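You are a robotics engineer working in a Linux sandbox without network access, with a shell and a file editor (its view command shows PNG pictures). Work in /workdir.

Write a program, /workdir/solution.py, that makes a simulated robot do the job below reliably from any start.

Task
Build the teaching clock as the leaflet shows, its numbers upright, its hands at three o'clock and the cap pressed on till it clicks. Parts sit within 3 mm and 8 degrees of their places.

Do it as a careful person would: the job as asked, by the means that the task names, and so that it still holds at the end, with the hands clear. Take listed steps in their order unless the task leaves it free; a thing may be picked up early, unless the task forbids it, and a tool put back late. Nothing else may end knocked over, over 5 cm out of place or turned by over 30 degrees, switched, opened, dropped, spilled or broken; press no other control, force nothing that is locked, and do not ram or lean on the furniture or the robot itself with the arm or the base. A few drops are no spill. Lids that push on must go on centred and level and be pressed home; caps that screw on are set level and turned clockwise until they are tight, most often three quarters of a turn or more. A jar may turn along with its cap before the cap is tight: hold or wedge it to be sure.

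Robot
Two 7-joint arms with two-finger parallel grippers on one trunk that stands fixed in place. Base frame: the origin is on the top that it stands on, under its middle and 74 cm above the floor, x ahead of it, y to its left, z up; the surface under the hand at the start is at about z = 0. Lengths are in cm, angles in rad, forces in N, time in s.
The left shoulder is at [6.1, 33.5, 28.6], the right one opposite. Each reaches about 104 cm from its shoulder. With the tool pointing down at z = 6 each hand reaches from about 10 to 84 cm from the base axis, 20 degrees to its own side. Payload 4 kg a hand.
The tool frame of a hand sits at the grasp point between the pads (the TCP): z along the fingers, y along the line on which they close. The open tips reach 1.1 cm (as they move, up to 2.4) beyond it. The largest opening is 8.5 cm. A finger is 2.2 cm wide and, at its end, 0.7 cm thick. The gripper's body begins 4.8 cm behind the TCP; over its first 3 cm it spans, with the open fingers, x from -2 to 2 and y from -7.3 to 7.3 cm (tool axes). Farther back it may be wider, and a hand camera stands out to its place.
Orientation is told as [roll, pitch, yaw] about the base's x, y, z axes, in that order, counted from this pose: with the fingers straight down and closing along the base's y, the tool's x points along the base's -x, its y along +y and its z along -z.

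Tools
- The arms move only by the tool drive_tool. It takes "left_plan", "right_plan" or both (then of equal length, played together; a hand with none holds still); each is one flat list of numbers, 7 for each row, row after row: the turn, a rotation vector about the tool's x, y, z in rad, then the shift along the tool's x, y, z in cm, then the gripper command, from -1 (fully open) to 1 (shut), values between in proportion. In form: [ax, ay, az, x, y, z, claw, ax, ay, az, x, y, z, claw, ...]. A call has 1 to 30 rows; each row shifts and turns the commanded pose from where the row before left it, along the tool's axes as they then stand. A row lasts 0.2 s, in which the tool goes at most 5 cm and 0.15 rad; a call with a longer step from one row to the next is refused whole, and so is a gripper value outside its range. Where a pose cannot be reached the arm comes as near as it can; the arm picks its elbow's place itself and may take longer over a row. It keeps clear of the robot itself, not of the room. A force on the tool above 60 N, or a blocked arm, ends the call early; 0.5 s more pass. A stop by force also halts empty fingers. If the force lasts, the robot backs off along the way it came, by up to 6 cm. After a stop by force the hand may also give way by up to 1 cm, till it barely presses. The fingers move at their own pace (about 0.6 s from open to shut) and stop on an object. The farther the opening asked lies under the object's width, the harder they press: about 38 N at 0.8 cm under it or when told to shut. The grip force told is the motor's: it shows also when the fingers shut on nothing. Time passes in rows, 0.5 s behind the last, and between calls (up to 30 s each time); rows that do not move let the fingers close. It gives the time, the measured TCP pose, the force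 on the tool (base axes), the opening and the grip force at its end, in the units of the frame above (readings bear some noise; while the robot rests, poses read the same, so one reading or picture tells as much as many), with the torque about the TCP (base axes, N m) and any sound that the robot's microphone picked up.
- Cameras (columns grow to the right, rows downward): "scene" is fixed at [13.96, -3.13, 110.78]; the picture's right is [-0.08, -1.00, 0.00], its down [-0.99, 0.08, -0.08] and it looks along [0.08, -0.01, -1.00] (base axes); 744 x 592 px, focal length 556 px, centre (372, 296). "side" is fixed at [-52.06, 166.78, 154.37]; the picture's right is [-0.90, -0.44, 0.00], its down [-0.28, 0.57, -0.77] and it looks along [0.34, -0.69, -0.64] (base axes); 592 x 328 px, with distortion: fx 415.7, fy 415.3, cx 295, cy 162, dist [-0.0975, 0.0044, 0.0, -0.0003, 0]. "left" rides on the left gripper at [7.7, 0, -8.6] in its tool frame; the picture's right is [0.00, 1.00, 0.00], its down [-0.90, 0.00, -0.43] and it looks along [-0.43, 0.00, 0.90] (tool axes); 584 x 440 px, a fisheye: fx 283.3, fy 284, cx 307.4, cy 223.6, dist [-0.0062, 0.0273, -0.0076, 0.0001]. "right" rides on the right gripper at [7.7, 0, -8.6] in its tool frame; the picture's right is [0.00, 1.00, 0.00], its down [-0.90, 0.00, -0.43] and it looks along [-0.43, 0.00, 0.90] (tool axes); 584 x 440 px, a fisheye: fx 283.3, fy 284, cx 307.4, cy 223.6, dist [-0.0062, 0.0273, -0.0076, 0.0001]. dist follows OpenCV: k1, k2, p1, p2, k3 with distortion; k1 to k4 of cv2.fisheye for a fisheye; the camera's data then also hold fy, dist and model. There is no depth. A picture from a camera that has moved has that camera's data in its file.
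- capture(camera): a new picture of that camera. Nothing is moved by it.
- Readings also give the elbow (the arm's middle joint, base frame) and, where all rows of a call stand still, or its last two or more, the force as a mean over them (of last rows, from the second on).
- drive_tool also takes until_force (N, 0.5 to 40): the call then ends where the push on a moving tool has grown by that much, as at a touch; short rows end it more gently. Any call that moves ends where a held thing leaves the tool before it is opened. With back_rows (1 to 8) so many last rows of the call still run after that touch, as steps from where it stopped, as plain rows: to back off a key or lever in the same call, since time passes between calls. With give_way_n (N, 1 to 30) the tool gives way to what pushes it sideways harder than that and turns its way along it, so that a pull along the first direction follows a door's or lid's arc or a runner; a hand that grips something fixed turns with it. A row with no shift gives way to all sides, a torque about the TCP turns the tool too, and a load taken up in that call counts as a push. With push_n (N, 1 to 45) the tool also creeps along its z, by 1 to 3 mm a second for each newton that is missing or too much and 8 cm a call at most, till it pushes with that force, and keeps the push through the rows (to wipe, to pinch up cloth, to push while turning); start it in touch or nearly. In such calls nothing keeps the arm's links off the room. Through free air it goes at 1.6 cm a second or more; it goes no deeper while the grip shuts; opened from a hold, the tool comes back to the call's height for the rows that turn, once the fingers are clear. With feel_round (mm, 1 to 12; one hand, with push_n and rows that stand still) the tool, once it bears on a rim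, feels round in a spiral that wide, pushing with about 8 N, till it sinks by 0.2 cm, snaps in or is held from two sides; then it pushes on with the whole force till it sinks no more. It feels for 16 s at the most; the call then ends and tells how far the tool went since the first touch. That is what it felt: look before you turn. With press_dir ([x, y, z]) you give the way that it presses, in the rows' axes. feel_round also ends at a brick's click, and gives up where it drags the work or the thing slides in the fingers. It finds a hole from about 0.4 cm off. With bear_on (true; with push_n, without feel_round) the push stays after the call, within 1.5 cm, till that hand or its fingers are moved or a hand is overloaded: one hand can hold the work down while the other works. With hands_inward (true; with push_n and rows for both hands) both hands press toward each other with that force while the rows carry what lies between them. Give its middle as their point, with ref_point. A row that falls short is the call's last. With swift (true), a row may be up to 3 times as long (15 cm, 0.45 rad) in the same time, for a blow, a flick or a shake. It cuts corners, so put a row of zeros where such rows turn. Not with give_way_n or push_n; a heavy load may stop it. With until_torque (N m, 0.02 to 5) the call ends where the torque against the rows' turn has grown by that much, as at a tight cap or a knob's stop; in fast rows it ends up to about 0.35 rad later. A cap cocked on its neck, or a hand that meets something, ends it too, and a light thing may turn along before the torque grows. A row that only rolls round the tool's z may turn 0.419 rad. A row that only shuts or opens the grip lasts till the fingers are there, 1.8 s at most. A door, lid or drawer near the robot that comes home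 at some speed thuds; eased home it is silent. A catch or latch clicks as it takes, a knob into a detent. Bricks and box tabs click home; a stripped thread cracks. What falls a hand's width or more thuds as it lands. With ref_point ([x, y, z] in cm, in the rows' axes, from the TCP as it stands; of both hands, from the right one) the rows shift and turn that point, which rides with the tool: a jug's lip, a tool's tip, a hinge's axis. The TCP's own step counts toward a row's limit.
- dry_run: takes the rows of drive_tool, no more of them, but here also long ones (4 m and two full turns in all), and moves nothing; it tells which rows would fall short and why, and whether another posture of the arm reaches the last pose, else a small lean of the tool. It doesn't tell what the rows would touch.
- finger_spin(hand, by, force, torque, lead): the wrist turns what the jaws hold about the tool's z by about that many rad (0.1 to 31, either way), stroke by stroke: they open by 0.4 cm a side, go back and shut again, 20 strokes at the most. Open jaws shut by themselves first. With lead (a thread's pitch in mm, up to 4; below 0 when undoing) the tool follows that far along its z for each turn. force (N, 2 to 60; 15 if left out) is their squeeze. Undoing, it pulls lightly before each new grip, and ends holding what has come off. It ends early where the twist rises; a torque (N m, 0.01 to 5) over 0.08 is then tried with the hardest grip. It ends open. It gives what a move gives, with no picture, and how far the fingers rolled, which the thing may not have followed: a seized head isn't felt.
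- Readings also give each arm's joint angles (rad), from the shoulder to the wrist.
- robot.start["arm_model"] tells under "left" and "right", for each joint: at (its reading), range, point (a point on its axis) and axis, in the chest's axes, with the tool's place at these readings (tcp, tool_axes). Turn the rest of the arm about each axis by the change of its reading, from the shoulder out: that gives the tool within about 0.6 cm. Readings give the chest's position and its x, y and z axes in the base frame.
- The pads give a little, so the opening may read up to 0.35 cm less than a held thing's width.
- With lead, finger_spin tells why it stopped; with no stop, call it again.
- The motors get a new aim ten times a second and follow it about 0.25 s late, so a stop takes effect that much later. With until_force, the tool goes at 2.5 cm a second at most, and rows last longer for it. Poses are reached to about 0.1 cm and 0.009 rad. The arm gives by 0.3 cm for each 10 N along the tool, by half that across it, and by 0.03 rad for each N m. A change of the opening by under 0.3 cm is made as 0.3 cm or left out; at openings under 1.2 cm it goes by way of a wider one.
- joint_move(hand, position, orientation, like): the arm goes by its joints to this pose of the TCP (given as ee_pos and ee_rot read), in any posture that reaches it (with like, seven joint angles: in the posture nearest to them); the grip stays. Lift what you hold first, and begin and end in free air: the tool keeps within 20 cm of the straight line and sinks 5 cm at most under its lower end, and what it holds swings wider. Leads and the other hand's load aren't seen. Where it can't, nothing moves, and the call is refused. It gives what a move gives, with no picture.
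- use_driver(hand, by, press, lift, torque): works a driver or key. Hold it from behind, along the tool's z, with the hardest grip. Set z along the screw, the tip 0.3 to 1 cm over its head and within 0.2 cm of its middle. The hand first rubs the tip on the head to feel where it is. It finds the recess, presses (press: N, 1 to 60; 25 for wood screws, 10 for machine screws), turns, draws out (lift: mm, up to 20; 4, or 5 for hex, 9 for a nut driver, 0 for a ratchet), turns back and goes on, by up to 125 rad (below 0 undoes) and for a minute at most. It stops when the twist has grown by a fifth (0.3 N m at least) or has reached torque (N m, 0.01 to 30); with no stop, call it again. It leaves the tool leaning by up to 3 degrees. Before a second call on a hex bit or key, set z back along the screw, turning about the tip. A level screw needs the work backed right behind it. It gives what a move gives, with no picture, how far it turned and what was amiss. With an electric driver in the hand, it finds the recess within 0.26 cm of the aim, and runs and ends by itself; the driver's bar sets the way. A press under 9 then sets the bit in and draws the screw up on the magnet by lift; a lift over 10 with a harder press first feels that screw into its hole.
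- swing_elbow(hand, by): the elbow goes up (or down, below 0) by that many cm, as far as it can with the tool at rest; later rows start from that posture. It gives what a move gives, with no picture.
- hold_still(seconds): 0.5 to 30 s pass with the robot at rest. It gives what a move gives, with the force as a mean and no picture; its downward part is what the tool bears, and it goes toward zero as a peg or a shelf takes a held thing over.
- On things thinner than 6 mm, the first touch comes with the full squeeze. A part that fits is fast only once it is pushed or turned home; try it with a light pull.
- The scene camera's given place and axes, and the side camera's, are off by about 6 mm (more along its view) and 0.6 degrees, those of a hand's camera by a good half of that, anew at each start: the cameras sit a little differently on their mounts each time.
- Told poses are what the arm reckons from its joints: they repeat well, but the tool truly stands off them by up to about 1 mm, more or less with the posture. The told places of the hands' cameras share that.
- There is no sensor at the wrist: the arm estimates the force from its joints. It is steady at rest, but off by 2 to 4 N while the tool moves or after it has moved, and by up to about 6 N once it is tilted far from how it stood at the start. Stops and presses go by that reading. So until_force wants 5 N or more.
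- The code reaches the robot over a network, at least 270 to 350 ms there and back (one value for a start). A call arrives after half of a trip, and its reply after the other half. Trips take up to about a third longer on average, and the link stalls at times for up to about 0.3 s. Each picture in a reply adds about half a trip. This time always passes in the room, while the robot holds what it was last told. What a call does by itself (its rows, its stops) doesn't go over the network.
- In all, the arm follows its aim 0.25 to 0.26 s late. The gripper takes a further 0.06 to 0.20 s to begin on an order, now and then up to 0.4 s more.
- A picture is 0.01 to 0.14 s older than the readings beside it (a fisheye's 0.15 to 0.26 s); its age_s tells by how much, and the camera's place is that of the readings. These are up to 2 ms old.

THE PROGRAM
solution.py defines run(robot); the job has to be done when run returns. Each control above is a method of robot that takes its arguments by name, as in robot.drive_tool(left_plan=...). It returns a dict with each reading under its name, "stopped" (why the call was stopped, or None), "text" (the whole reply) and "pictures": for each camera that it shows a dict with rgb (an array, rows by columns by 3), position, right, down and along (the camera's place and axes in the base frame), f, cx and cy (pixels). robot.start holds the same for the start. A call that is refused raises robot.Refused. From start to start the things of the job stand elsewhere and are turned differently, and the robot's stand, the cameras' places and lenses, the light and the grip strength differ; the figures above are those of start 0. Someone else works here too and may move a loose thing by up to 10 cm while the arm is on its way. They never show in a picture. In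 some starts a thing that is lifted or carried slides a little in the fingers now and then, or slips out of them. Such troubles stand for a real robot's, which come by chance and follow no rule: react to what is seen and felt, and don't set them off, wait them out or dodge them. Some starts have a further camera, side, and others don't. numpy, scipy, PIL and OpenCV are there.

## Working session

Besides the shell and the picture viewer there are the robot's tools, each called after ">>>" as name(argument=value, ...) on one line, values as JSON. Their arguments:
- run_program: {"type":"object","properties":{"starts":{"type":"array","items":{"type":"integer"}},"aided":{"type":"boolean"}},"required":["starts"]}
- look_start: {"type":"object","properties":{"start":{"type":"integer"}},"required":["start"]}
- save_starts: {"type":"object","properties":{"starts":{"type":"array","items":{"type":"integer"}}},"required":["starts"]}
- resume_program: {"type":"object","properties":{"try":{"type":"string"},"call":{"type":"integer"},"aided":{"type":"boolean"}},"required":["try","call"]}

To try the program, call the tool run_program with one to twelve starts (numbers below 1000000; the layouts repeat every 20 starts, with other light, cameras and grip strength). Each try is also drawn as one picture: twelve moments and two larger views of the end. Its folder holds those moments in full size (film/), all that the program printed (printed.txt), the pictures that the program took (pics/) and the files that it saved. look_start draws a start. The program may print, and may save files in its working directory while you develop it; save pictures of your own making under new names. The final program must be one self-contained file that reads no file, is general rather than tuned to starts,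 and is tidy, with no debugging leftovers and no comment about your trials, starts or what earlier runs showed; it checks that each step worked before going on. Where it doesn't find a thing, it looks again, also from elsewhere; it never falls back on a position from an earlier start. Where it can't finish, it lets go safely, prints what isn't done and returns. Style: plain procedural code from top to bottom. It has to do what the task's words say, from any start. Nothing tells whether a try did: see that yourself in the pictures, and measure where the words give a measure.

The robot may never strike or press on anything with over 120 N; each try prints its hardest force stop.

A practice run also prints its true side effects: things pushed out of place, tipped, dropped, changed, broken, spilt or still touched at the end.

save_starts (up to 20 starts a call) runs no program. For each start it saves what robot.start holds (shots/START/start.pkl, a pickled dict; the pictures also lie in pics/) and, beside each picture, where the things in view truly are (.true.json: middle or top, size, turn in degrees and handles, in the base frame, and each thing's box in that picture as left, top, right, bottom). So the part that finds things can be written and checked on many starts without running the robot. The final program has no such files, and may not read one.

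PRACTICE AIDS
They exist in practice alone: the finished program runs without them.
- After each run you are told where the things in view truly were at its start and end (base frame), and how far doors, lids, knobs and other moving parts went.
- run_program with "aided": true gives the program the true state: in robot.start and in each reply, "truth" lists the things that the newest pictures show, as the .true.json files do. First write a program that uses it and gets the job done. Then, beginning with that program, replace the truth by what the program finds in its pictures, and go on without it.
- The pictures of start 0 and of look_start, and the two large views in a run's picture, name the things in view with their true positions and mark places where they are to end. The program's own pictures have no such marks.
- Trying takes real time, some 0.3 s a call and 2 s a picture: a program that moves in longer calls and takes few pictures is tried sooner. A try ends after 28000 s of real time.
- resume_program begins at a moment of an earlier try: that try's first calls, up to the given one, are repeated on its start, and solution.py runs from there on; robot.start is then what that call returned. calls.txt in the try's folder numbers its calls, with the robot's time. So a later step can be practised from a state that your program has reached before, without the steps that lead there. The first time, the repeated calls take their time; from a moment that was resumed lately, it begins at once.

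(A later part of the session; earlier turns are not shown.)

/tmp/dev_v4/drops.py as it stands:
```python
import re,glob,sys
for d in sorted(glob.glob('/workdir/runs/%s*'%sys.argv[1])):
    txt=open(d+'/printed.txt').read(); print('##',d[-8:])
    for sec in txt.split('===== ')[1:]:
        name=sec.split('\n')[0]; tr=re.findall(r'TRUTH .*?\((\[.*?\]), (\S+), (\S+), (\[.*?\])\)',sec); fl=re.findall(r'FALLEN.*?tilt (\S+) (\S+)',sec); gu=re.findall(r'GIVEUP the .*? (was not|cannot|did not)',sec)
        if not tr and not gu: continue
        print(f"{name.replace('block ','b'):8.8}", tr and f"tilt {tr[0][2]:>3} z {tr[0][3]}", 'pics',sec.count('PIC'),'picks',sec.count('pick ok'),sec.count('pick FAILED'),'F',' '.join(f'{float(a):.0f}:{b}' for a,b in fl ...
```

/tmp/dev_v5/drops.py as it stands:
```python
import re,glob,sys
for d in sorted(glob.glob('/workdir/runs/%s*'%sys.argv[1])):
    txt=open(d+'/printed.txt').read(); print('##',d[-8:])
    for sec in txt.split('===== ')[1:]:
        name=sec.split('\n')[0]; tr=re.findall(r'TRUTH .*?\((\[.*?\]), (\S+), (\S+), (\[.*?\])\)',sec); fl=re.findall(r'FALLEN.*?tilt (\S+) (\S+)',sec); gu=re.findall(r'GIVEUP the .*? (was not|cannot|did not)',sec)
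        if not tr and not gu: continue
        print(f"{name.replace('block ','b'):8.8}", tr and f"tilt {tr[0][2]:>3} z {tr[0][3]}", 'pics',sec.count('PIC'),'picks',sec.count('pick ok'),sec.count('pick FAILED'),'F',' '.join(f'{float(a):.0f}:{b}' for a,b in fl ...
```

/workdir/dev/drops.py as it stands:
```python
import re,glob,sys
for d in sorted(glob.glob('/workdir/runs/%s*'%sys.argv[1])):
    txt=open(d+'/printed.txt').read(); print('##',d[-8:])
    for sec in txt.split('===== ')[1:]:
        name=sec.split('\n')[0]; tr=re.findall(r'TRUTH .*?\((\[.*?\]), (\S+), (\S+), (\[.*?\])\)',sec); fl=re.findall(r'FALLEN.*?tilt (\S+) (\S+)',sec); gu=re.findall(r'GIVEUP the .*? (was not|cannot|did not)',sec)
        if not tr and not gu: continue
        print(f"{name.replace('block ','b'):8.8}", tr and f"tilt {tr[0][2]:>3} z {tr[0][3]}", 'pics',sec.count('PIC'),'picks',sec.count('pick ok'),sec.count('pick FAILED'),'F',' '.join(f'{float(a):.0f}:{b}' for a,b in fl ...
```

>>> run_program(starts=[4,19,9,3,15,7], aided=true)

```text
start 4: the program ran to its end; ended at 2389 s after 1093 calls; force stops 0; side effects: none; picture: runs/016_start4/film.png
truly, at the start (base frame, cm): teaching clock face middle [21.8, 12.0, 2.9], turned -90.0 degrees; oblong number block middle [24.0, 47.8, 1.6], turned -71.0 degrees; oval number block middle [23.9, 40.9, 1.6], turned -126.0 degrees; round number block middle [23.8, 34.0, 1.6], turned -41.0 degrees; pentagon number block middle [17.3, 47.9, 1.6], turned -106.0 degrees; half-round number block middle [17.1, 41.1, 1.6], turned -61.0 degrees; diamond number block middle [16.9, 34.2, 1.6], turned -16.0 degrees; hexagon number block middle [23.7, -10.1, 1.6], turned -118.0 degrees; triangle number block middle [23.9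, -16.9, 1.6], turned -78.0 degrees; octagon number block middle [22.9, -23.9, 1.6], turned -153.0 degrees; square number block middle [16.8, -9.7, 1.6], turned -58.0 degrees; trapezium number block middle [16.4, -16.6, 1.6], turned -113.0 degrees; slanted number block middle [16.0, -23.5, 1.6], turned -83.0 degrees; hour hand middle [30.9, 43.9, 0.9], turned 179.0 degrees; spacer ring middle [30.7, 34.0, 0.8], turned -91.0 degrees; minute hand middle [30.1, -19.7, 0.9], turned -3.0 degrees
truly, at the end (base frame, cm): teaching clock face middle [21.5, 12.5, 2.9], turned -92.0 degrees; oblong number block middle [12.6, 18.2, 2.2], turned -92.0 degrees; oval number block middle [26.5, 3.0, 2.2], turned -93.0 degrees; round number block middle [32.2, 12.1, 2.2], turned -92.0 degrees; pentagon number block middle [12.3, 7.5, 2.2], turned -92.0 degrees; half-round number block middle [22.2, 23.1, 2.2], turned -91.0 degrees; diamond number block middle [15.9, 3.5, 2.2], turned -91.0 degrees; hexagon number block middle [30.8, 17.4, 2.2], turned -92.0 degrees; triangle number block middle [21.7, 1.9, 2.2], turned -92.0 degrees; octagon number block middle [16.6, 21.8, 2.2], turned -93.0 degrees; square number block middle [30.5, 6.8, 2.2], turned -92.0 degrees; trapezium number block middle [10.9, 12.9, 2.2], turned -92.0 degrees; slanted number block middle [27.2, 21.4, 2.2], turned -93.0 degrees; hour hand middle [21.5, 11.1, 2.5], turned 178.0 degrees; spacer ring middle [21.5, 12.5, 3.4], turned -132.0 degrees; minute hand middle [24.2, 12.5, 4.2], turned -90.0 degrees
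1.2
    fit seated_pose [-0.   -0.05 -0.    0.03 -0.   -0.22] [1. 1.]
  seated block 6 -0.2
    fit seated_pose [-0.03  0.04 -0.    0.01 -0.01  0.87] [0.92 1.  ]
  seated block 7 0.9
    fit seated_pose [ 0.04  0.03 -0.    0.01 -0.02 -0.28] [1. 1.]
  seated block 8 -0.3
    fit seated_pose [ 0.01  0.05 -0.   -0.   -0.03  0.59] [0.97 1.  ]
  seated block 9 0.6
    fit seated_pose [ 0.01  0.01 -0.   -0.   -0.02 -0.65] [0.99 1.  ]
  seated block 10 -0.7
    fit seated_pose [-0.   -0.09  0.    0.01 -0.   -0.14] [0.99 0.98]
  seated block 11 -0.1
    fit seated_pose [-0.    0.02  0.   -0.   -0.01  0.45] [0.98 1.  ]
  seated block 12 0.4
    fit seated_pose [ 0.03  0.02 -0.    0.    0.01  0.77] [0.97 0.5 ]
  seated hour hand 0.8
    fit seated_pose [-0.03 -0.   -0.01  0.    0.06  2.5 ] [0.96 0.5 ]
  seated minute hand 2.5
  inspect True
  #1093 t2389 joint l swing<travel<park [30.01 49.98 20.  ] F [-0.1 -1.8 -1.5] gap 8.51 0.1 [-1.44  0.65 -1.25  1.87  0.48  1.36  2.45]  
cpu 173.354806524

start 19: the program ran to its end; ended at 1891 s after 852 calls; force stops 0; side effects: none; picture: runs/016_start19/film.png
truly, at the start (base frame, cm): teaching clock face middle [26.8, 7.0, 2.9], turned -90.0 degrees; oblong number block middle [27.9, 43.4, 1.6], turned -70.0 degrees; oval number block middle [27.9, 36.5, 1.6], turned -125.0 degrees; round number block middle [27.9, 29.6, 1.6], turned -40.0 degrees; pentagon number block middle [21.2, 43.4, 1.6], turned -105.0 degrees; half-round number block middle [21.1, 36.6, 1.6], turned -60.0 degrees; diamond number block middle [21.0, 29.6, 1.6], turned -15.0 degrees; hexagon number block middle [27.8, -14.8, 1.6], turned -112.0 degrees; triangle number block middle [28.7, -21.5, 1.6], turned -72.0 degrees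; octagon number block middle [28.4, -28.6, 1.6], turned -147.0 degrees; square number block middle [20.9, -15.1, 1.6], turned -52.0 degrees; trapezium number block middle [21.2, -22.0, 1.6], turned -107.0 degrees; slanted number block middle [21.6, -28.9, 1.6], turned -77.0 degrees; hour hand middle [34.8, 39.7, 0.9], turned -180.0 degrees; spacer ring middle [34.8, 29.7, 0.8], turned -90.0 degrees; minute hand middle [35.1, -23.7, 0.9], turned 3.0 degrees
truly, at the end (base frame, cm): teaching clock face middle [26.9, 7.2, 2.9], turned -90.0 degrees; oblong number block middle [17.7, 12.5, 2.2], turned -90.0 degrees; oval number block middle [32.2, -2.0, 2.2], turned -90.0 degrees; round number block middle [37.5, 7.2, 2.2], turned -90.0 degrees; pentagon number block middle [17.9, 1.8, 2.2], turned -90.0 degrees; half-round number block middle [27.1, 17.7, 2.2], turned -89.0 degrees; diamond number block middle [21.6, -2.1, 2.2], turned -90.0 degrees; hexagon number block middle [36.1, 12.4, 2.2], turned -90.0 degrees; triangle number block middle [27.4, -3.5, 2.2], turned -90.0 degrees; octagon number block middle [21.7, 16.3, 2.2], turned -90.0 degrees; square number block middle [36.2, 1.8, 2.2], turned -90.0 degrees; trapezium number block middle [16.3, 7.1, 2.2], turned -91.0 degrees; slanted number block middle [32.2, 16.4, 2.2], turned -90.0 degrees; hour hand middle [27.0, 5.8, 2.5], turned -180.0 degrees; spacer ring middle [27.0, 7.2, 3.4], turned 77.0 degrees; minute hand middle [29.6, 7.3, 4.2], turned -86.0 degrees
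 fit seated_pose [-0.02  0.08 -0.    0.04 -0.   -1.26] [1.   0.99]
  seated block 6 -1.3
    fit seated_pose [ 0.01  0.03 -0.    0.03  0.    0.24] [0.97 1.  ]
  seated block 7 0.2
    fit seated_pose [ 0.09  0.07 -0.01  0.02 -0.03 -0.31] [0.87 0.98]
  seated block 8 -0.3
    fit seated_pose [ 0.09 -0.02  0.   -0.   -0.03  0.05] [1.   0.99]
  seated block 9 0.0
    fit seated_pose [-0.03 -0.09 -0.   -0.01 -0.02 -0.38] [0.98 0.97]
  seated block 10 -0.4
    fit seated_pose [ 0.03 -0.11  0.    0.02  0.   -0.11] [0.96 0.93]
  seated block 11 -0.1
    fit seated_pose [-0.06 -0.08 -0.   -0.02 -0.01  0.65] [0.99 0.95]
  seated block 12 0.7
    fit seated_pose [ 0.02  0.07 -0.    0.    0.01  0.15] [0.96 0.5 ]
  seated hour hand 0.2
    fit seated_pose [ 0.01  0.01 -0.01  0.    0.05  3.75] [0.88 0.5 ]
  seated minute hand 3.7
  inspect True
  #852 t1890 joint l swing<travel<park [29.99 50.01 19.98] F [-4.  -0.8 -0.2] gap 8.51 0.0 [-1.45  0.66 -1.25  1.87  0.48  1.36  2.45]  
cpu 117.973684196

start 9: the program ran to its end; ended at 3554 s after 1745 calls; force stops 0; side effects: none; picture: runs/016_start9/film.png
truly, at the start (base frame, cm): teaching clock face middle [21.8, 12.0, 2.9], turned -90.0 degrees; oblong number block middle [23.4, 47.4, 1.6], turned -68.0 degrees; oval number block middle [23.6, 40.5, 1.6], turned -123.0 degrees; round number block middle [23.8, 33.6, 1.6], turned -38.0 degrees; pentagon number block middle [16.7, 47.1, 1.6], turned -103.0 degrees; half-round number block middle [16.8, 40.3, 1.6], turned -58.0 degrees; diamond number block middle [16.9, 33.4, 1.6], turned -13.0 degrees; hexagon number block middle [23.4, -11.4, 1.6], turned -112.0 degrees; triangle number block middle [24.3, -18.1, 1.6], turned -72.0 degrees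; octagon number block middle [24.2, -25.2, 1.6], turned -147.0 degrees; square number block middle [16.5, -11.8, 1.6], turned -52.0 degrees; trapezium number block middle [16.9, -18.7, 1.6], turned -107.0 degrees; slanted number block middle [17.3, -25.6, 1.6], turned -77.0 degrees; hour hand middle [30.4, 43.8, 0.9], turned -178.0 degrees; spacer ring middle [30.7, 33.9, 0.8], turned -88.0 degrees; minute hand middle [30.8, -20.3, 0.9], turned 3.0 degrees
truly, at the end (base frame, cm): teaching clock face middle [20.7, 8.8, 2.9], turned -90.0 degrees; oblong number block middle [11.5, 14.2, 2.2], turned -90.0 degrees; oval number block middle [26.0, -0.4, 2.2], turned -91.0 degrees; round number block middle [31.3, 8.8, 2.2], turned -90.0 degrees; pentagon number block middle [11.7, 3.6, 2.2], turned -90.0 degrees; half-round number block middle [20.9, 19.4, 2.2], turned -89.0 degrees; diamond number block middle [15.4, -0.3, 2.2], turned -90.0 degrees; hexagon number block middle [29.9, 14.1, 2.2], turned -90.0 degrees; triangle number block middle [26.2, 9.4, 3.7], turned -74.0 degrees; octagon number block middle [15.5, 18.1, 2.2], turned -90.0 degrees; square number block middle [29.9, 3.5, 2.2], turned -90.0 degrees; trapezium number block middle [10.1, 8.9, 2.2], turned -91.0 degrees; slanted number block middle [26.1, 18.0, 2.2], turned -90.0 degrees; hour hand middle [20.8, 7.5, 2.5], turned -180.0 degrees; spacer ring middle [20.7, 8.8, 3.4], turned -113.0 degrees; minute hand middle [24.0, 6.4, 3.5], turned -90.0 degrees
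ock 2 0.1
    fit seated_pose [-0.13  0.04  0.    0.01  0.01 -0.07] [0.99 0.92]
  seated block 4 -0.1
    fit seated_pose [-0.13  0.1  -0.    0.03  0.01  1.3 ] [0.87 0.99]
  seated block 5 1.3
    fit seated_pose [-0.07  0.03 -0.    0.04 -0.    0.07] [0.98 1.  ]
  seated block 6 0.1
    fit seated_pose [-0.03  0.01  0.    0.01  0.01 -0.18] [0.93 1.  ]
  seated block 7 -0.2
    fit seated_pose [-0.03  0.06 -0.    0.02 -0.01 -0.44] [1. 1.]
  seated block 8 -0.4
    fit seated_pose [ 0.01 -0.05 -0.   -0.   -0.03  0.05] [1. 1.]
  seated block 9 0.1
    fit seated_pose [-0.03 -0.03 -0.   -0.01 -0.03  0.31] [0.98 0.98]
  seated block 10 0.3
    fit seated_pose [-0.02 -0.06  0.    0.    0.01 -0.14] [0.98 0.96]
  seated block 11 -0.1
    fit seated_pose [-0.08 -0.07  0.    0.   -0.01  0.01] [1.   0.95]
  seated block 12 0.0
  inspect True
  #1745 t3554 joint l swing<travel<park [30.02 50.01 20.04] F [ 0.6 -0.2  0.2] gap 8.53 0.0 [-1.44  0.66 -1.25  1.86  0.48  1.37  2.45]  
cpu 301.688154445

start 3: the program ran to its end; ended at 3124 s after 1305 calls; force stops 0; side effects: none; picture: runs/016_start3/film.png
truly, at the start (base frame, cm): teaching clock face middle [31.8, 12.0, 2.9], turned -90.0 degrees; oblong number block middle [32.9, 48.4, 1.6], turned -70.0 degrees; oval number block middle [32.9, 41.5, 1.6], turned -125.0 degrees; round number block middle [32.9, 34.6, 1.6], turned -40.0 degrees; pentagon number block middle [26.2, 48.4, 1.6], turned -105.0 degrees; half-round number block middle [26.1, 41.6, 1.6], turned -60.0 degrees; diamond number block middle [26.0, 34.6, 1.6], turned -15.0 degrees; hexagon number block middle [34.0, -10.9, 1.6], turned -113.0 degrees; triangle number block middle [34.8, -17.6, 1.6], turned -73.0 degrees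; octagon number block middle [34.5, -24.7, 1.6], turned -148.0 degrees; square number block middle [27.1, -11.2, 1.6], turned -53.0 degrees; trapezium number block middle [27.4, -18.1, 1.6], turned -108.0 degrees; slanted number block middle [27.6, -25.0, 1.6], turned -78.0 degrees; hour hand middle [39.8, 44.7, 0.9], turned -180.0 degrees; spacer ring middle [39.8, 34.7, 0.8], turned -90.0 degrees; minute hand middle [41.2, -19.9, 0.9], turned 2.0 degrees
truly, at the end (base frame, cm): teaching clock face middle [31.8, 11.9, 2.9], turned -90.0 degrees; oblong number block middle [22.7, 17.3, 2.2], turned -90.0 degrees; oval number block middle [37.1, 2.8, 2.2], turned -90.0 degrees; round number block middle [42.5, 11.9, 2.2], turned -90.0 degrees; pentagon number block middle [22.9, 6.7, 2.2], turned -89.0 degrees; half-round number block middle [32.0, 22.6, 2.2], turned -91.0 degrees; diamond number block middle [26.5, 2.7, 2.2], turned -89.0 degrees; hexagon number block middle [41.0, 17.3, 2.2], turned -90.0 degrees; triangle number block middle [32.4, 1.2, 2.2], turned -90.0 degrees; octagon number block middle [26.6, 21.1, 2.2], turned -90.0 degrees; square number block middle [41.1, 6.6, 2.2], turned -90.0 degrees; trapezium number block middle [37.6, 11.6, 3.2], turned -145.0 degrees; slanted number block middle [37.2, 21.1, 2.2], turned -90.0 degrees; hour hand middle [31.8, 10.6, 2.5], turned 179.0 degrees; spacer ring middle [31.8, 11.9, 3.4], turned -116.0 degrees; minute hand middle [35.6, 7.2, 2.5], turned -52.0 degrees
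k 3 0.1
    fit seated_pose [-0.05  0.03  0.    0.01  0.01  0.32] [0.99 0.91]
  seated block 4 0.3
    fit seated_pose [-0.08  0.1  -0.    0.03  0.01  2.23] [0.97 1.  ]
  seated block 5 2.2
    fit seated_pose [-0.06  0.09  0.   -0.01  0.01 -0.76] [0.86 1.  ]
  seated block 7 -0.8
    fit seated_pose [ 0.07  0.07 -0.    0.02 -0.02 -0.57] [1. 1.]
  seated block 8 -0.6
    fit seated_pose [-0.03 -0.03 -0.   -0.01 -0.03 -0.77] [0.94 1.  ]
  seated block 9 -0.8
    fit seated_pose [ 0.05  0.03 -0.   -0.   -0.03  0.48] [1. 1.]
  seated block 10 0.5
    fit seated_pose [-0.09 -0.02 -0.   -0.02 -0.02 -0.54] [0.9  0.98]
  seated block 11 -0.5
    fit seated_pose [-0.01  0.01  0.   -0.01 -0.01  0.12] [0.98 0.98]
  seated block 12 0.1
    fit seated_pose [ 0.01 -0.03 -0.    0.    0.01 -0.93] [0.92 0.5 ]
  seated hour hand -0.9
  inspect True
  #1305 t3124 joint l swing<travel<park [29.98 50.01 20.05] F [-0.7 -2.  -0.7] gap 8.5 0.1 [-1.44  0.66 -1.25  1.86  0.48  1.37  2.44]  
cpu 233.241799388

start 15: the program ran to its end; ended at 4061 s after 1697 calls; force stops 0; side effects: none; picture: runs/016_start15/film.png
truly, at the start (base frame, cm): teaching clock face middle [31.8, 2.0, 2.9], turned -90.0 degrees; oblong number block middle [34.1, 36.9, 1.6], turned -72.0 degrees; oval number block middle [33.9, 30.0, 1.6], turned -127.0 degrees; round number block middle [33.7, 23.1, 1.6], turned -42.0 degrees; pentagon number block middle [27.4, 37.0, 1.6], turned -107.0 degrees; half-round number block middle [15.3, 26.0, 1.2], turned -153.0 degrees; diamond number block middle [26.8, 23.3, 1.6], turned -17.0 degrees; hexagon number block middle [33.4, -21.1, 1.6], turned -113.0 degrees; triangle number block middle [34.2, -27.9, 1.6], turned -73.0 degrees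; octagon number block middle [33.9, -34.9, 1.6], turned -148.0 degrees; square number block middle [26.5, -21.4, 1.6], turned -53.0 degrees; trapezium number block middle [26.8, -28.3, 1.6], turned -108.0 degrees; slanted number block middle [27.0, -35.2, 1.6], turned -78.0 degrees; hour hand middle [40.9, 32.9, 0.9], turned 178.0 degrees; spacer ring middle [40.6, 23.0, 0.8], turned -92.0 degrees; minute hand middle [40.7, -30.1, 0.9], turned 2.0 degrees
truly, at the end (base frame, cm): teaching clock face middle [31.9, 1.7, 2.9], turned -90.0 degrees; oblong number block middle [22.7, 7.0, 2.2], turned -89.0 degrees; oval number block middle [37.2, -7.5, 2.2], turned -88.0 degrees; round number block middle [42.6, 1.7, 2.2], turned -90.0 degrees; pentagon number block middle [22.9, -3.7, 2.2], turned -89.0 degrees; half-round number block middle [32.1, 12.3, 2.2], turned -90.0 degrees; diamond number block middle [26.7, -7.5, 2.2], turned -90.0 degrees; hexagon number block middle [41.1, 7.0, 2.2], turned -90.0 degrees; triangle number block middle [32.5, -8.9, 2.2], turned -90.0 degrees; octagon number block middle [26.5, 10.8, 2.2], turned -90.0 degrees; square number block middle [41.2, -3.6, 2.2], turned -90.0 degrees; trapezium number block middle [21.2, 1.7, 2.2], turned -90.0 degrees; slanted number block middle [37.2, 10.8, 2.2], turned -89.0 degrees; hour hand middle [31.9, 0.4, 2.5], turned 0.0 degrees; spacer ring middle [39.9, 15.6, 0.4], turned -58.0 degrees; minute hand middle [34.4, 0.9, 3.5], turned -106.0 degrees
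ck 4 0.2
    fit seated_pose [-0.03  0.02 -0.    0.03  0.01  1.23] [0.93 1.  ]
  seated block 5 1.2
    fit seated_pose [-0.1  -0.01 -0.    0.03 -0.    0.31] [1. 1.]
  seated block 6 0.3
    fit seated_pose [-0.04  0.01 -0.    0.03  0.01  0.61] [0.97 1.  ]
  seated block 7 0.6
    fit seated_pose [-0.   -0.03 -0.    0.02 -0.03  1.96] [0.84 0.98]
  seated block 8 2.0
    fit seated_pose [ 0.    0.03  0.    0.   -0.03 -1.51] [0.86 1.  ]
  seated block 9 -1.5
    fit seated_pose [ 0.04 -0.02 -0.    0.   -0.02  0.97] [0.98 1.  ]
  seated block 10 1.0
    fit seated_pose [-0.04 -0.    0.    0.01 -0.   -0.87] [0.97 0.97]
  seated block 11 -0.9
    fit seated_pose [-0.04  0.    0.   -0.01 -0.02  0.32] [0.99 0.98]
  seated block 12 0.3
    fit seated_pose [-0.03  0.05 -0.    0.    0.01  0.22] [0.97 0.5 ]
  seated hour hand 0.2
  inspect True
  #1696 t4061 joint l swing<travel<park [30.02 50.01 20.01] F [3.5 3.5 3.8] gap 8.51 0.2 [-1.44  0.65 -1.24  1.86  0.48  1.37  2.45]  
cpu 234.781320845

start 7: the program ran to its end; ended at 3553 s after 1663 calls; force stops 0; side effects: none; picture: runs/016_start7/film.png
truly, at the start (base frame, cm): teaching clock face middle [26.8, 7.0, 2.9], turned -90.0 degrees; oblong number block middle [28.2, 42.3, 1.6], turned -65.0 degrees; oval number block middle [28.8, 35.4, 1.6], turned -120.0 degrees; round number block middle [29.4, 28.5, 1.6], turned -35.0 degrees; pentagon number block middle [21.5, 41.7, 1.6], turned -100.0 degrees; half-round number block middle [22.1, 34.9, 1.6], turned -55.0 degrees; diamond number block middle [22.5, 27.9, 1.6], turned -10.0 degrees; hexagon number block middle [29.2, -14.4, 1.6], turned -119.0 degrees; triangle number block middle [29.3, -21.2, 1.6], turned -79.0 degrees;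 octagon number block middle [28.3, -28.1, 1.6], turned -154.0 degrees; square number block middle [22.3, -13.9, 1.6], turned -59.0 degrees; trapezium number block middle [21.9, -20.8, 1.6], turned -114.0 degrees; slanted number block middle [21.4, -27.7, 1.6], turned -84.0 degrees; hour hand middle [35.4, 39.2, 0.9], turned -175.0 degrees; spacer ring middle [36.3, 29.2, 0.8], turned -85.0 degrees; minute hand middle [35.5, -24.1, 0.9], turned -4.0 degrees
truly, at the end (base frame, cm): teaching clock face middle [27.1, 6.1, 2.9], turned -93.0 degrees; oblong number block middle [18.2, 11.9, 2.2], turned -93.0 degrees; oval number block middle [32.0, -3.3, 2.2], turned -93.0 degrees; round number block middle [37.6, 5.6, 2.2], turned -91.0 degrees; pentagon number block middle [17.8, 1.3, 2.2], turned -94.0 degrees; half-round number block middle [33.5, 7.5, 3.4], turned -79.0 degrees; diamond number block middle [21.3, -2.7, 2.2], turned -92.0 degrees; hexagon number block middle [36.5, 11.0, 2.2], turned -93.0 degrees; triangle number block middle [27.1, -4.5, 2.2], turned -92.0 degrees; octagon number block middle [22.3, 15.6, 2.2], turned -93.0 degrees; square number block middle [36.0, 0.4, 2.2], turned -93.0 degrees; trapezium number block middle [16.5, 6.7, 2.2], turned -92.0 degrees; slanted number block middle [32.8, 15.1, 2.2], turned -94.0 degrees; hour hand middle [27.0, 4.8, 2.5], turned 175.0 degrees; spacer ring middle [27.1, 6.1, 3.5], turned -109.0 degrees; minute hand middle [29.7, 6.4, 4.8], turned -84.0 degrees
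  fit seated_pose [-0.1  -0.   -0.    0.03  0.    0.46] [0.88 1.  ]
  seated block 5 0.5
    fit seated_pose [-0.04  0.01 -0.    0.04 -0.    0.61] [0.99 1.  ]
  seated block 6 0.6
    fit seated_pose [-0.03  0.06 -0.    0.03 -0.01 -0.81] [0.94 1.  ]
  seated block 7 -0.8
    fit seated_pose [-0.02  0.07 -0.    0.02 -0.03  1.75] [0.82 0.99]
  seated block 8 1.8
    fit seated_pose [-0.02 -0.03 -0.    0.   -0.03 -0.96] [0.94 0.99]
  seated block 10 -1.0
    fit seated_pose [ 0.   -0.   -0.    0.01 -0.01 -0.11] [0.99 0.96]
  seated block 11 -0.1
    fit seated_pose [-0.03 -0.1   0.   -0.01 -0.01  2.  ] [0.94 0.95]
  seated block 12 2.0
    fit seated_pose [-0.    0.05 -0.    0.    0.01 -2.44] [1.  0.5]
  seated hour hand -2.4
    fit seated_pose [-0.01 -0.01 -0.   -0.   -0.01  4.55] [0.37 0.16]
  seated minute hand 4.5
  inspect True
  #1663 t3553 joint l swing<travel<park [29.97 50.05 19.94] F [ 1.4 -2.2  0.1] gap 8.53 0.0 [-1.44  0.66 -1.25  1.87  0.48  1.36  2.45]  
cpu 250.497314772
```

```bash
cd /workdir; python3 dev/drops.py 016; grep -h GIVEUP runs/016*/printed.txt
```

```text
## _start15
b1       tilt  90 z [0.4, 3.3] pics 9 picks 3 0 F 90:0.87 
b2       tilt  90 z [1.4, 4.0] pics 9 picks 3 0 F 90:0.8 
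b3       tilt   0 z [0.4, 2.8] pics 5 picks 2 0 F  
b4       tilt  90 z [-0.9, 4.4] pics 9 picks 3 0 F 89:0.58 
b5       tilt   0 z [0.4, 2.8] pics 3 picks 1 0 F  
b6       tilt   0 z [0.4, 2.8] pics 3 picks 1 0 F  
b7       tilt  61 z [1.0, 5.0] pics 9 picks 3 0 F 63:0.75 
b8       tilt  29 z [0.0, 4.5] pics 9 picks 3 0 F 31:0.82 
b9       tilt  44 z [-0.5, 4.7] pics 12 picks 3 1 F 45:0.94 
b10      tilt   0 z [0.4, 2.8] pics 5 picks 2 0 F  
b11      tilt  33 z [1.9, 5.8] pics 9 picks 3 0 F 34:0.87 
b12      tilt 180 z [0.4, 2.8] pics 13 picks 4 0 F 180:0.86 90:0.75 
hour han tilt 178 z [1.2, 2.5] pics 10 picks 2 1 F 176:0.79 
spacer r tilt   0 z [0.0, 0.8] pics 125 picks 1 1 F 42:0.33 81:0.21 158:0.59 ['was not']
minute h tilt  22 z [0.1, 4.4] pics 35 picks 6 3 F 91:0.41 89:0.45 168:0.8 
hour han tilt 180 z [2.0, 3.0] pics 7 picks 1 0 F  
minute h tilt   0 z [3.0, 4.0] pics 46 picks 0 24 F  ['did not']
## _start19
b1       tilt   0 z [0.4, 2.8] pics 5 picks 2 0 F  
b2       tilt   0 z [2.0, 4.4] pics 5 picks 2 0 F  
b3       tilt  38 z [-1.0, 4.2] pics 35 picks 5 4 F 37:0.89 37:0.86 37:0.92 
b4       tilt   0 z [0.4, 2.8] pics 3 picks 1 0 F  
b5       tilt   0 z [0.4, 2.8] pics 5 picks 2 0 F  
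b6       tilt  40 z [1.7, 6.3] pics 9 picks 3 0 F 41:0.87 
b7       tilt   0 z [0.4, 2.8] pics 5 picks 2 0 F  
b8       tilt   0 z [0.4, 2.8] pics 3 picks 1 0 F  
b9       tilt   0 z [0.4, 2.8] pics 3 picks 1 0 F  
b10      tilt   0 z [0.4, 2.8] pics 3 picks 1 0 F  
b11      tilt   0 z [2.0, 4.4] pics 5 picks 2 0 F  
b12      tilt  90 z [-0.3, 3.8] pics 9 picks 3 0 F 89:0.72 
hour han tilt   0 z [0.4, 1.4] pics 10 picks 3 0 F 2:0.89 
spacer r tilt   0 z [0.0, 0.8] pics 23 picks 3 1 F 120:0.33 166:0.63 111:0.48 
minute h tilt  12 z [1.2, 3.6] pics 14 picks 2 1 F 167:0.85 
hour han tilt   0 z [2.0, 3.0] pics 4 picks 1 0 F  
## 6_start3
b1       tilt   0 z [0.4, 2.8] pics 3 picks 1 0 F  
b2       tilt  90 z [0.0, 2.6] pics 9 picks 3 0 F 89:0.83 
b3       tilt   0 z [0.4, 2.8] pics 5 picks 2 0 F  
b4       tilt   0 z [0.4, 2.8] pics 3 picks 1 0 F  
b5       tilt 157 z [0.1, 4.2] pics 13 picks 4 0 F 156:0.84 90:0.89 
b6       tilt  97 z [1.0, 4.9] pics 93 picks 24 0 F 96:0.75 90:0.84 90:0.84 ['did not']
b7       tilt   0 z [0.4, 2.8] pics 5 picks 2 0 F  
b8       tilt   0 z [0.4, 2.8] pics 3 picks 1 0 F  
b9       tilt   0 z [0.4, 2.8] pics 5 picks 2 0 F  
b10      tilt  90 z [2.0, 4.4] pics 9 picks 3 0 F 91:0.81 
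b11      tilt   0 z [0.4, 2.8] pics 3 picks 1 0 F  
b12      tilt 180 z [0.4, 2.8] pics 20 picks 5 0 F 99:0.38 179:0.85 93:0.48 
hour han tilt   0 z [0.4, 1.4] pics 4 picks 1 0 F  
spacer r tilt   0 z [0.4, 1.2] pics 3 picks 1 0 F  
minute h tilt   0 z [3.4, 4.4] pics 6 picks 1 0 F  ['cannot']
b1       tilt   0 z [1.0, 3.4] pics 4 picks 0 0 F 2:0.76 
hour han tilt   0 z [2.0, 3.0] pics 6 picks 1 0 F  
b1       tilt   0 z [1.0, 3.4] pics 15 picks 4 0 F 178:0.66 37:0.69 
## 6_start4
b1       tilt   0 z [0.4, 2.8] pics 3 picks 1 0 F  
b2       tilt  90 z [0.0, 2.6] pics 17 picks 4 1 F 89:0.83 90:0.84 90:0.93 
b3       tilt   0 z [2.8, 5.2] pics 9 picks 3 0 F 1:0.89 
b4       tilt   0 z [0.4, 2.8] pics 4 picks 1 1 F  
b5       tilt   0 z [2.0, 4.4] pics 5 picks 2 0 F  
b6       tilt   0 z [0.4, 2.8] pics 3 picks 1 0 F  
b7       tilt   0 z [0.4, 2.8] pics 5 picks 2 0 F  
b8       tilt   0 z [0.4, 2.8] pics 3 picks 1 0 F  
b9       tilt   0 z [0.4, 2.8] pics 3 picks 1 0 F  
b10      tilt   0 z [0.4, 2.8] pics 3 picks 1 0 F  
b11      tilt   0 z [0.4, 2.8] pics 3 picks 1 0 F  
b12      tilt   0 z [0.4, 2.8] pics 3 picks 1 0 F  
hour han tilt   0 z [0.4, 1.4] pics 6 picks 2 0 F  
spacer r tilt   0 z [0.4, 1.2] pics 17 picks 3 2 F 176:0.91 176:0.91 3:0.93 
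minute h tilt 180 z [0.4, 1.4] pics 38 picks 8 1 F 102:0.46 91:0.46 90:0.63 
hour han tilt   0 z [2.0, 3.0] pics 4 picks 1 0 F  
## 6_start7
b1       tilt   0 z [0.4, 2.8] pics 3 picks 1 0 F  
b2       tilt   0 z [0.4, 2.8] pics 5 picks 2 0 F  
b3       tilt  90 z [0.3, 5.5] pics 21 picks 6 0 F 90:0.85 90:0.73 90:0.83 
b4       tilt   0 z [0.4, 2.8] pics 3 picks 1 0 F  
b5       tilt   0 z [0.4, 2.8] pics 3 picks 1 0 F  
b6       tilt  88 z [1.1, 5.8] pics 9 picks 3 0 F 88:0.84 
b7       tilt   0 z [0.4, 2.8] pics 5 picks 2 0 F  
b8       tilt  90 z [-0.3, 4.6] pics 9 picks 3 0 F 89:0.8 
b9       tilt  90 z [0.4, 3.1] pics 93 picks 24 0 F 90:0.7 90:0.81 90:0.84 ['did not']
b10      tilt   0 z [0.4, 2.8] pics 5 picks 2 0 F  
b11      tilt   0 z [0.4, 2.8] pics 3 picks 1 0 F  
b12      tilt  90 z [-0.2, 3.7] pics 19 picks 5 0 F 91:0.76 89:0.64 89:0.71 
hour han tilt   0 z [0.4, 1.4] pics 4 picks 1 0 F  
spacer r tilt   0 z [0.4, 1.2] pics 3 picks 1 0 F  
minute h tilt   0 z [0.4, 1.4] pics 8 picks 1 0 F  
hour han tilt   0 z [2.0, 3.0] pics 4 picks 1 0 F  
cap      [] pics 49 picks 7 1 F 174:0.85 178:0.86 178:0.92 ['did not']
## 6_start9
b1       tilt  95 z [0.5, 4.5] pics 13 picks 4 0 F 94:0.8 90:0.87 
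b2       tilt   0 z [0.4, 2.8] pics 3 picks 1 0 F  
b3       tilt  90 z [0.4, 3.9] pics 93 picks 24 0 F 90:0.71 90:0.84 90:0.81 ['did not']
b4       tilt  90 z [-0.9, 4.4] pics 13 picks 4 0 F 90:0.7 90:0.84 
b5       tilt   0 z [0.4, 2.8] pics 5 picks 2 0 F  
b6       tilt   0 z [0.4, 2.8] pics 5 picks 2 0 F  
b7       tilt  90 z [2.0, 4.2] pics 13 picks 4 0 F 91:0.8 91:0.76 
b8       tilt  90 z [0.4, 3.9] pics 9 picks 3 0 F 90:0.79 
b9       tilt  90 z [-0.1, 3.5] pics 9 picks 3 0 F 89:0.82 
b10      tilt   0 z [0.4, 2.8] pics 5 picks 2 0 F  
b11      tilt   0 z [0.4, 2.8] pics 5 picks 2 0 F  
b12      tilt 180 z [2.0, 4.4] pics 13 picks 4 0 F 179:0.9 89:0.75 
hour han tilt   0 z [0.4, 1.4] pics 6 picks 2 0 F  
spacer r tilt 180 z [0.0, 0.8] pics 15 picks 2 1 F 73:0.24 74:0.14 179:0.9 
minute h tilt  25 z [0.1, 3.4] pics 44 picks 2 1 F 58:0.46 96:0.35 55:0.43 ['was not']
hour han tilt   0 z [2.0, 3.0] pics 12 picks 1 3 F  
hour han tilt   0 z [2.0, 3.0] pics 28 picks 0 0 F 107:0.42 90:0.27 ['was not']
  GIVEUP the spacer ring was not found
  GIVEUP the minute hand did not go into its place
  GIVEUP the block 6 did not go into its place
  GIVEUP the minute hand cannot be gripped where it lies
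  GIVEUP the block 9 did not go into its place
  GIVEUP the cap did not go into its place
  GIVEUP the block 3 did not go into its place
  GIVEUP the minute hand was not found
  GIVEUP the hour hand was not found
```

```bash
cd /workdir; for x in "016_start3 block 6" "016_start7 block 9" "016_start9 block 3"; do set -- $x; echo "## $x"; sed -n "/===== $2 $3\$/,/GIVEUP/p" runs/$1/printed.txt | grep -E "REST|TRUTH" | cut -c1-230 | head -12; done
```

```text
## 016_start3 block 6
  TRUTH block 6 ([21.0, 11.7, 2.9], -96.0, 97, [1.0, 4.9])
  REST block 6 [ 22.24  11.63   3.    58.53 -83.5  -57.44] ('l', 5, 0.25, 2, 2.59, 1.4) ((-0.6,), array([27.9 , 12.54,  4.05]), 96)
  TRUTH block 6 ([26.6, 12.2, 3.3], -90.0, 90, [2.0, 4.6])
  REST block 6 [ 27.76  12.23   3.21  68.35 -70.12 -69.45] ('l', 4, 0.0, 0, 2.65, 1.4) ((-0.2,), array([29.39, 15.73,  3.32]), 90)
  TRUTH block 6 ([28.1, 15.7, 3.3], -90.0, 90, [2.0, 4.6])
  REST block 6 [ 29.33  15.73   3.24  69.56 -69.5  -69.65] ('l', 4, 0.0, 0, 4.14, 1.4) ((-0.2,), array([32.92, 17.17,  3.32]), 90)
  TRUTH block 6 ([31.7, 17.2, 3.3], -90.0, 90, [2.0, 4.6])
  REST block 6 [ 32.97  17.18   3.29  70.13 -69.27 -68.3 ] ('l', 5, 0.0, 5, 4.46, 1.4) ((-0.2,), array([36.46, 15.71,  3.33]), 91)
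  TRUTH block 6 ([35.3, 15.7, 3.3], -90.0, 90, [2.0, 4.6])
  REST block 6 [ 36.48  15.77   3.24  70.36 -68.85 -69.09] ('l', 4, 0.0, 0, 5.81, 1.4) ((-0.2,), array([37.92, 12.16,  3.34]), 90)
  TRUTH block 6 ([36.7, 12.1, 3.3], -90.0, 90, [2.0, 4.6])
  REST block 6 [ 37.86  12.17   3.26  69.89 -69.09 -68.72] ('l', 5, 0.0, 5, 6.08, 1.4) ((-0.2,), array([36.46,  8.64,  3.32]), 90)
## 016_start7 block 9
  TRUTH block 9 ([21.4, 25.3, 1.8], 175.0, 90, [0.4, 3.1])
  REST block 9 [ 21.31  24.1    1.49   5.77 124.75 123.86] ('l', 4, 0.25, 0, 2.74, 1.4) ((-0.2,), array([27.95, 11.91,  3.23]), 90)
  TRUTH block 9 ([26.9, 12.0, 3.4], -90.0, 90, [2.0, 4.7])
  REST block 9 [ 28.14  11.91   3.15  69.4  -69.49 -68.48] ('l', 5, 0.0, 4, 2.65, 1.4) ((0.6,), array([31.47, 10.42,  3.23]), 90)
  TRUTH block 9 ([30.3, 10.5, 3.4], -90.0, 90, [2.0, 4.7])
  REST block 9 [ 31.49  10.49   3.16  68.48 -69.82 -67.56] ('l', 4, 0.0, 0, 4.26, 1.4) ((0.2,), array([32.89,  6.89,  3.27]), 90)
  TRUTH block 9 ([31.8, 7.0, 3.4], -90.0, 90, [2.0, 4.7])
  REST block 9 [ 32.96   6.89   3.15  69.9  -69.06 -68.66] ('r', 5, 0.0, 0, 4.65, 1.4) ((0.2,), array([31.47, 10.41,  3.22]), 90)
  TRUTH block 9 ([30.3, 10.6, 3.4], -90.0, 90, [2.0, 4.7])
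  REST block 9 [ 31.53  10.49   3.15  69.13 -69.48 -68.16] ('l', 4, 0.0, 0, 5.77, 1.4) ((0.2,), array([32.89,  6.87,  3.24]), 90)
  TRUTH block 9 ([31.7, 6.9, 3.4], -90.0, 90, [2.0, 4.7])
  REST block 9 [ 32.97   6.83   3.19  70.52 -68.78 -68.48] ('l', 5, 0.0, 4, 5.88, 1.4) ((0.6,), array([31.38,  3.33,  3.24]), 91)
## 016_start9 block 3
  TRUTH block 3 ([18.7, -14.4, 2.1], -62.0, 90, [0.4, 3.9])
  REST block 3 [ 19.78 -13.89   1.48  -1.5  -92.94  44.78] ('r', 6, 0.25, 4, 1.91, 1.39) ((-0.6,), array([22.11,  4.1 ,  3.16]), 90)
  TRUTH block 3 ([20.9, 4.2, 3.7], -90.0, 90, [2.0, 5.5])
  REST block 3 [ 22.15   4.22   3.11  69.62 -68.83 -68.5 ] ('l', 7, 0.0, 2, 2.54, 1.4) ((-0.6,), array([25.67,  5.55,  3.16]), 90)
  TRUTH block 3 ([24.4, 5.5, 3.7], -91.0, 90, [2.0, 5.5])
  REST block 3 [ 25.7    5.53   3.08  68.94 -69.56 -69.52] ('l', 7, 0.0, 2, 4.06, 1.4) ((0.2,), array([27.16,  9.07,  3.15]), 90)
  TRUTH block 3 ([25.9, 9.0, 3.7], -90.0, 90, [2.0, 5.5])
  REST block 3 [ 27.17   9.03   3.07  69.25 -69.06 -68.91] ('l', 6, 0.0, 0, 4.2, 1.4) ((-0.6,), array([25.66,  5.55,  3.16]), 90)
  TRUTH block 3 ([24.5, 5.5, 3.7], -90.0, 90, [2.0, 5.5])
  REST block 3 [ 25.73   5.55   3.07  69.02 -69.08 -69.36] ('l', 7, 0.0, 2, 5.59, 1.4) ((0.2,), array([27.16,  9.07,  3.15]), 90)
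  TRUTH block 3 ([26.0, 9.1, 3.7], -90.0, 90, [2.0, 5.5])
  REST block 3 [ 27.23   9.11   3.08  68.96 -69.16 -69.12] ('l', 6, 0.0, 0, 5.72, 1.4) ((-0.6,), array([25.72, 12.62,  3.16]), 90)
```

```bash
cd /workdir; cat /tmp/t29.py | head -50; cat /tmp/t30.py | head -40
```

```text
src=open('/tmp/t15.py').read().split("if __name__")[0].replace("cases=pickle.load(open('/tmp/cases.pk','rb'))","").replace("bumps=[])","bumps=[],used=[])"); exec(src)
for s,name in ((9,'block 10'),):
    F=[e for e in getlog('013_start%d'%s) if e['part']==name and any(f[0]==name for f in e.get('fallen',[]))]
    e=F[min(2,len(F)-1)]; T=e['fallen'][0][3][0]; p=PART[name]
    if p['kind']!='block' and T[2,2]<0: T=T@pose((0,0,p['height']),(np.pi,0,0))
    job=mk(dict(s=s,face=e['face'],poses=e['poses'])); job['poses'][name]=T
    print(s,name,len(p['pinches']))
    for i in range(6):
        t0=time.time(); pl=plan_rest(job,p)
        if not pl: print('  none'); break
        tool=T@pl['grip']; print('  ',pl['way'][1:],round(pl['width'],2),'cost %.2f slope %.2f tipz %.2f goal tilt %.0f (%.0fs)'%(pl['cost'],abs(tool[2,1]),carry(tool,np.array([0,0,tip_reach(pl['width'])]))[2],np.degrees(tilt_of(pl['goal'])),time.time()-t0))
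        if s==9: job['used'].append(pl['side'][::2])
        else: job['failures'][pl['side']]+=1
job['used']=[]
G=grips_on_fallen(job,p,T); P=plan_moves(job,p,T,T,G)
from collections import Counter
print(Counter(g['side'][1:] for g in G)); print(Counter(g['side'][1:] for g in P)); print([(g['way'][1:],round(g['cost'],1)) for g in P if g['side'][2]<4][:6])
print([ (i,np.round(T[:3,:3]@q['closing'],2)) for i,q in enumerate(p['pinches'])])
exec(open('/workdir/dev/rp.py').read())
import re
from collections import Counter
C=defaultdict(list)
for d in sorted(glob.glob('/workdir/runs/%s_start*'%sys.argv[1])):
    cur=None; last=None
    for l in open(d+'/printed.txt'):
        m=re.match(r"  REST (.*?) \[(.*?)\] \('(.)', (\d+), (\S+), .*array.*, (\d+)\)$",l)
        if m:
            p=PART[m[1]]; v=np.array(m[2].split(),float); t0=np.degrees(tilt_of(pose(turn=np.radians(v[3:])))); k=int(m[4])-len(p['pinches'])
            cur=[m[1],'side' if k<0 else 'end' if k<2 else 'corner',int(round(t0/45)*45),int(m[6]),False]
        elif l.startswith('=====') or 'pick FAILED' in l: cur=None
        elif cur and 'pick ok' in l: cur[4]=True
        elif cur and cur[4] and l.startswith('  TRUTH '+cur[0]):
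            t=int(re.search(r'\], \S+, (\d+),',l)[1]); C[(cur[1],cur[2],cur[3] if cur[3] in(0,17,32,90,109) else -1)].append((cur[0][-2:].strip(),t)); cur=None
for k in sorted(C): print(k,dict(Counter(C[k])))
```

```bash
cd /workdir; python3 /tmp/t30.py 016 | tail -90
```

```text
('corner', 90, 0) {('5', 0): 1}
('end', 45, 32) {('3', 0): 1}
('end', 90, -1) {('6', 90): 5, ('nd', 90): 1, ('9', 90): 1, ('12', 90): 2, ('1', 90): 1}
('end', 90, 32) {('nd', 0): 2, ('12', 0): 1, ('3', 45): 1, ('9', 90): 1}
('end', 90, 90) {('6', 90): 17, ('2', 90): 1, ('nd', 90): 3, ('3', 90): 24, ('9', 90): 20, ('4', 90): 1}
('side', 0, 0) {('1', 0): 1, ('3', 0): 1}
('side', 45, 0) {('7', 0): 1, ('8', 0): 1, ('9', 0): 1, ('11', 0): 1, ('6', 0): 1, ('1', 20): 1, ('3', 0): 1}
('side', 90, 0) {('12', 0): 1, ('1', 0): 1, ('4', 0): 1}
('side', 90, 17) {('2', 0): 3, ('12', 0): 1, ('10', 0): 1, ('7', 90): 1, ('7', 0): 1, ('9', 0): 1}
('side', 90, 32) {('1', 0): 1, ('4', 0): 1, ('6', 0): 1, ('8', 0): 2, ('12', 0): 2}
('side', 135, 109) {('5', 90): 1}
('side', 180, 90) {('12', 90): 3}
('side', 180, 109) {('1', 37): 1}
```

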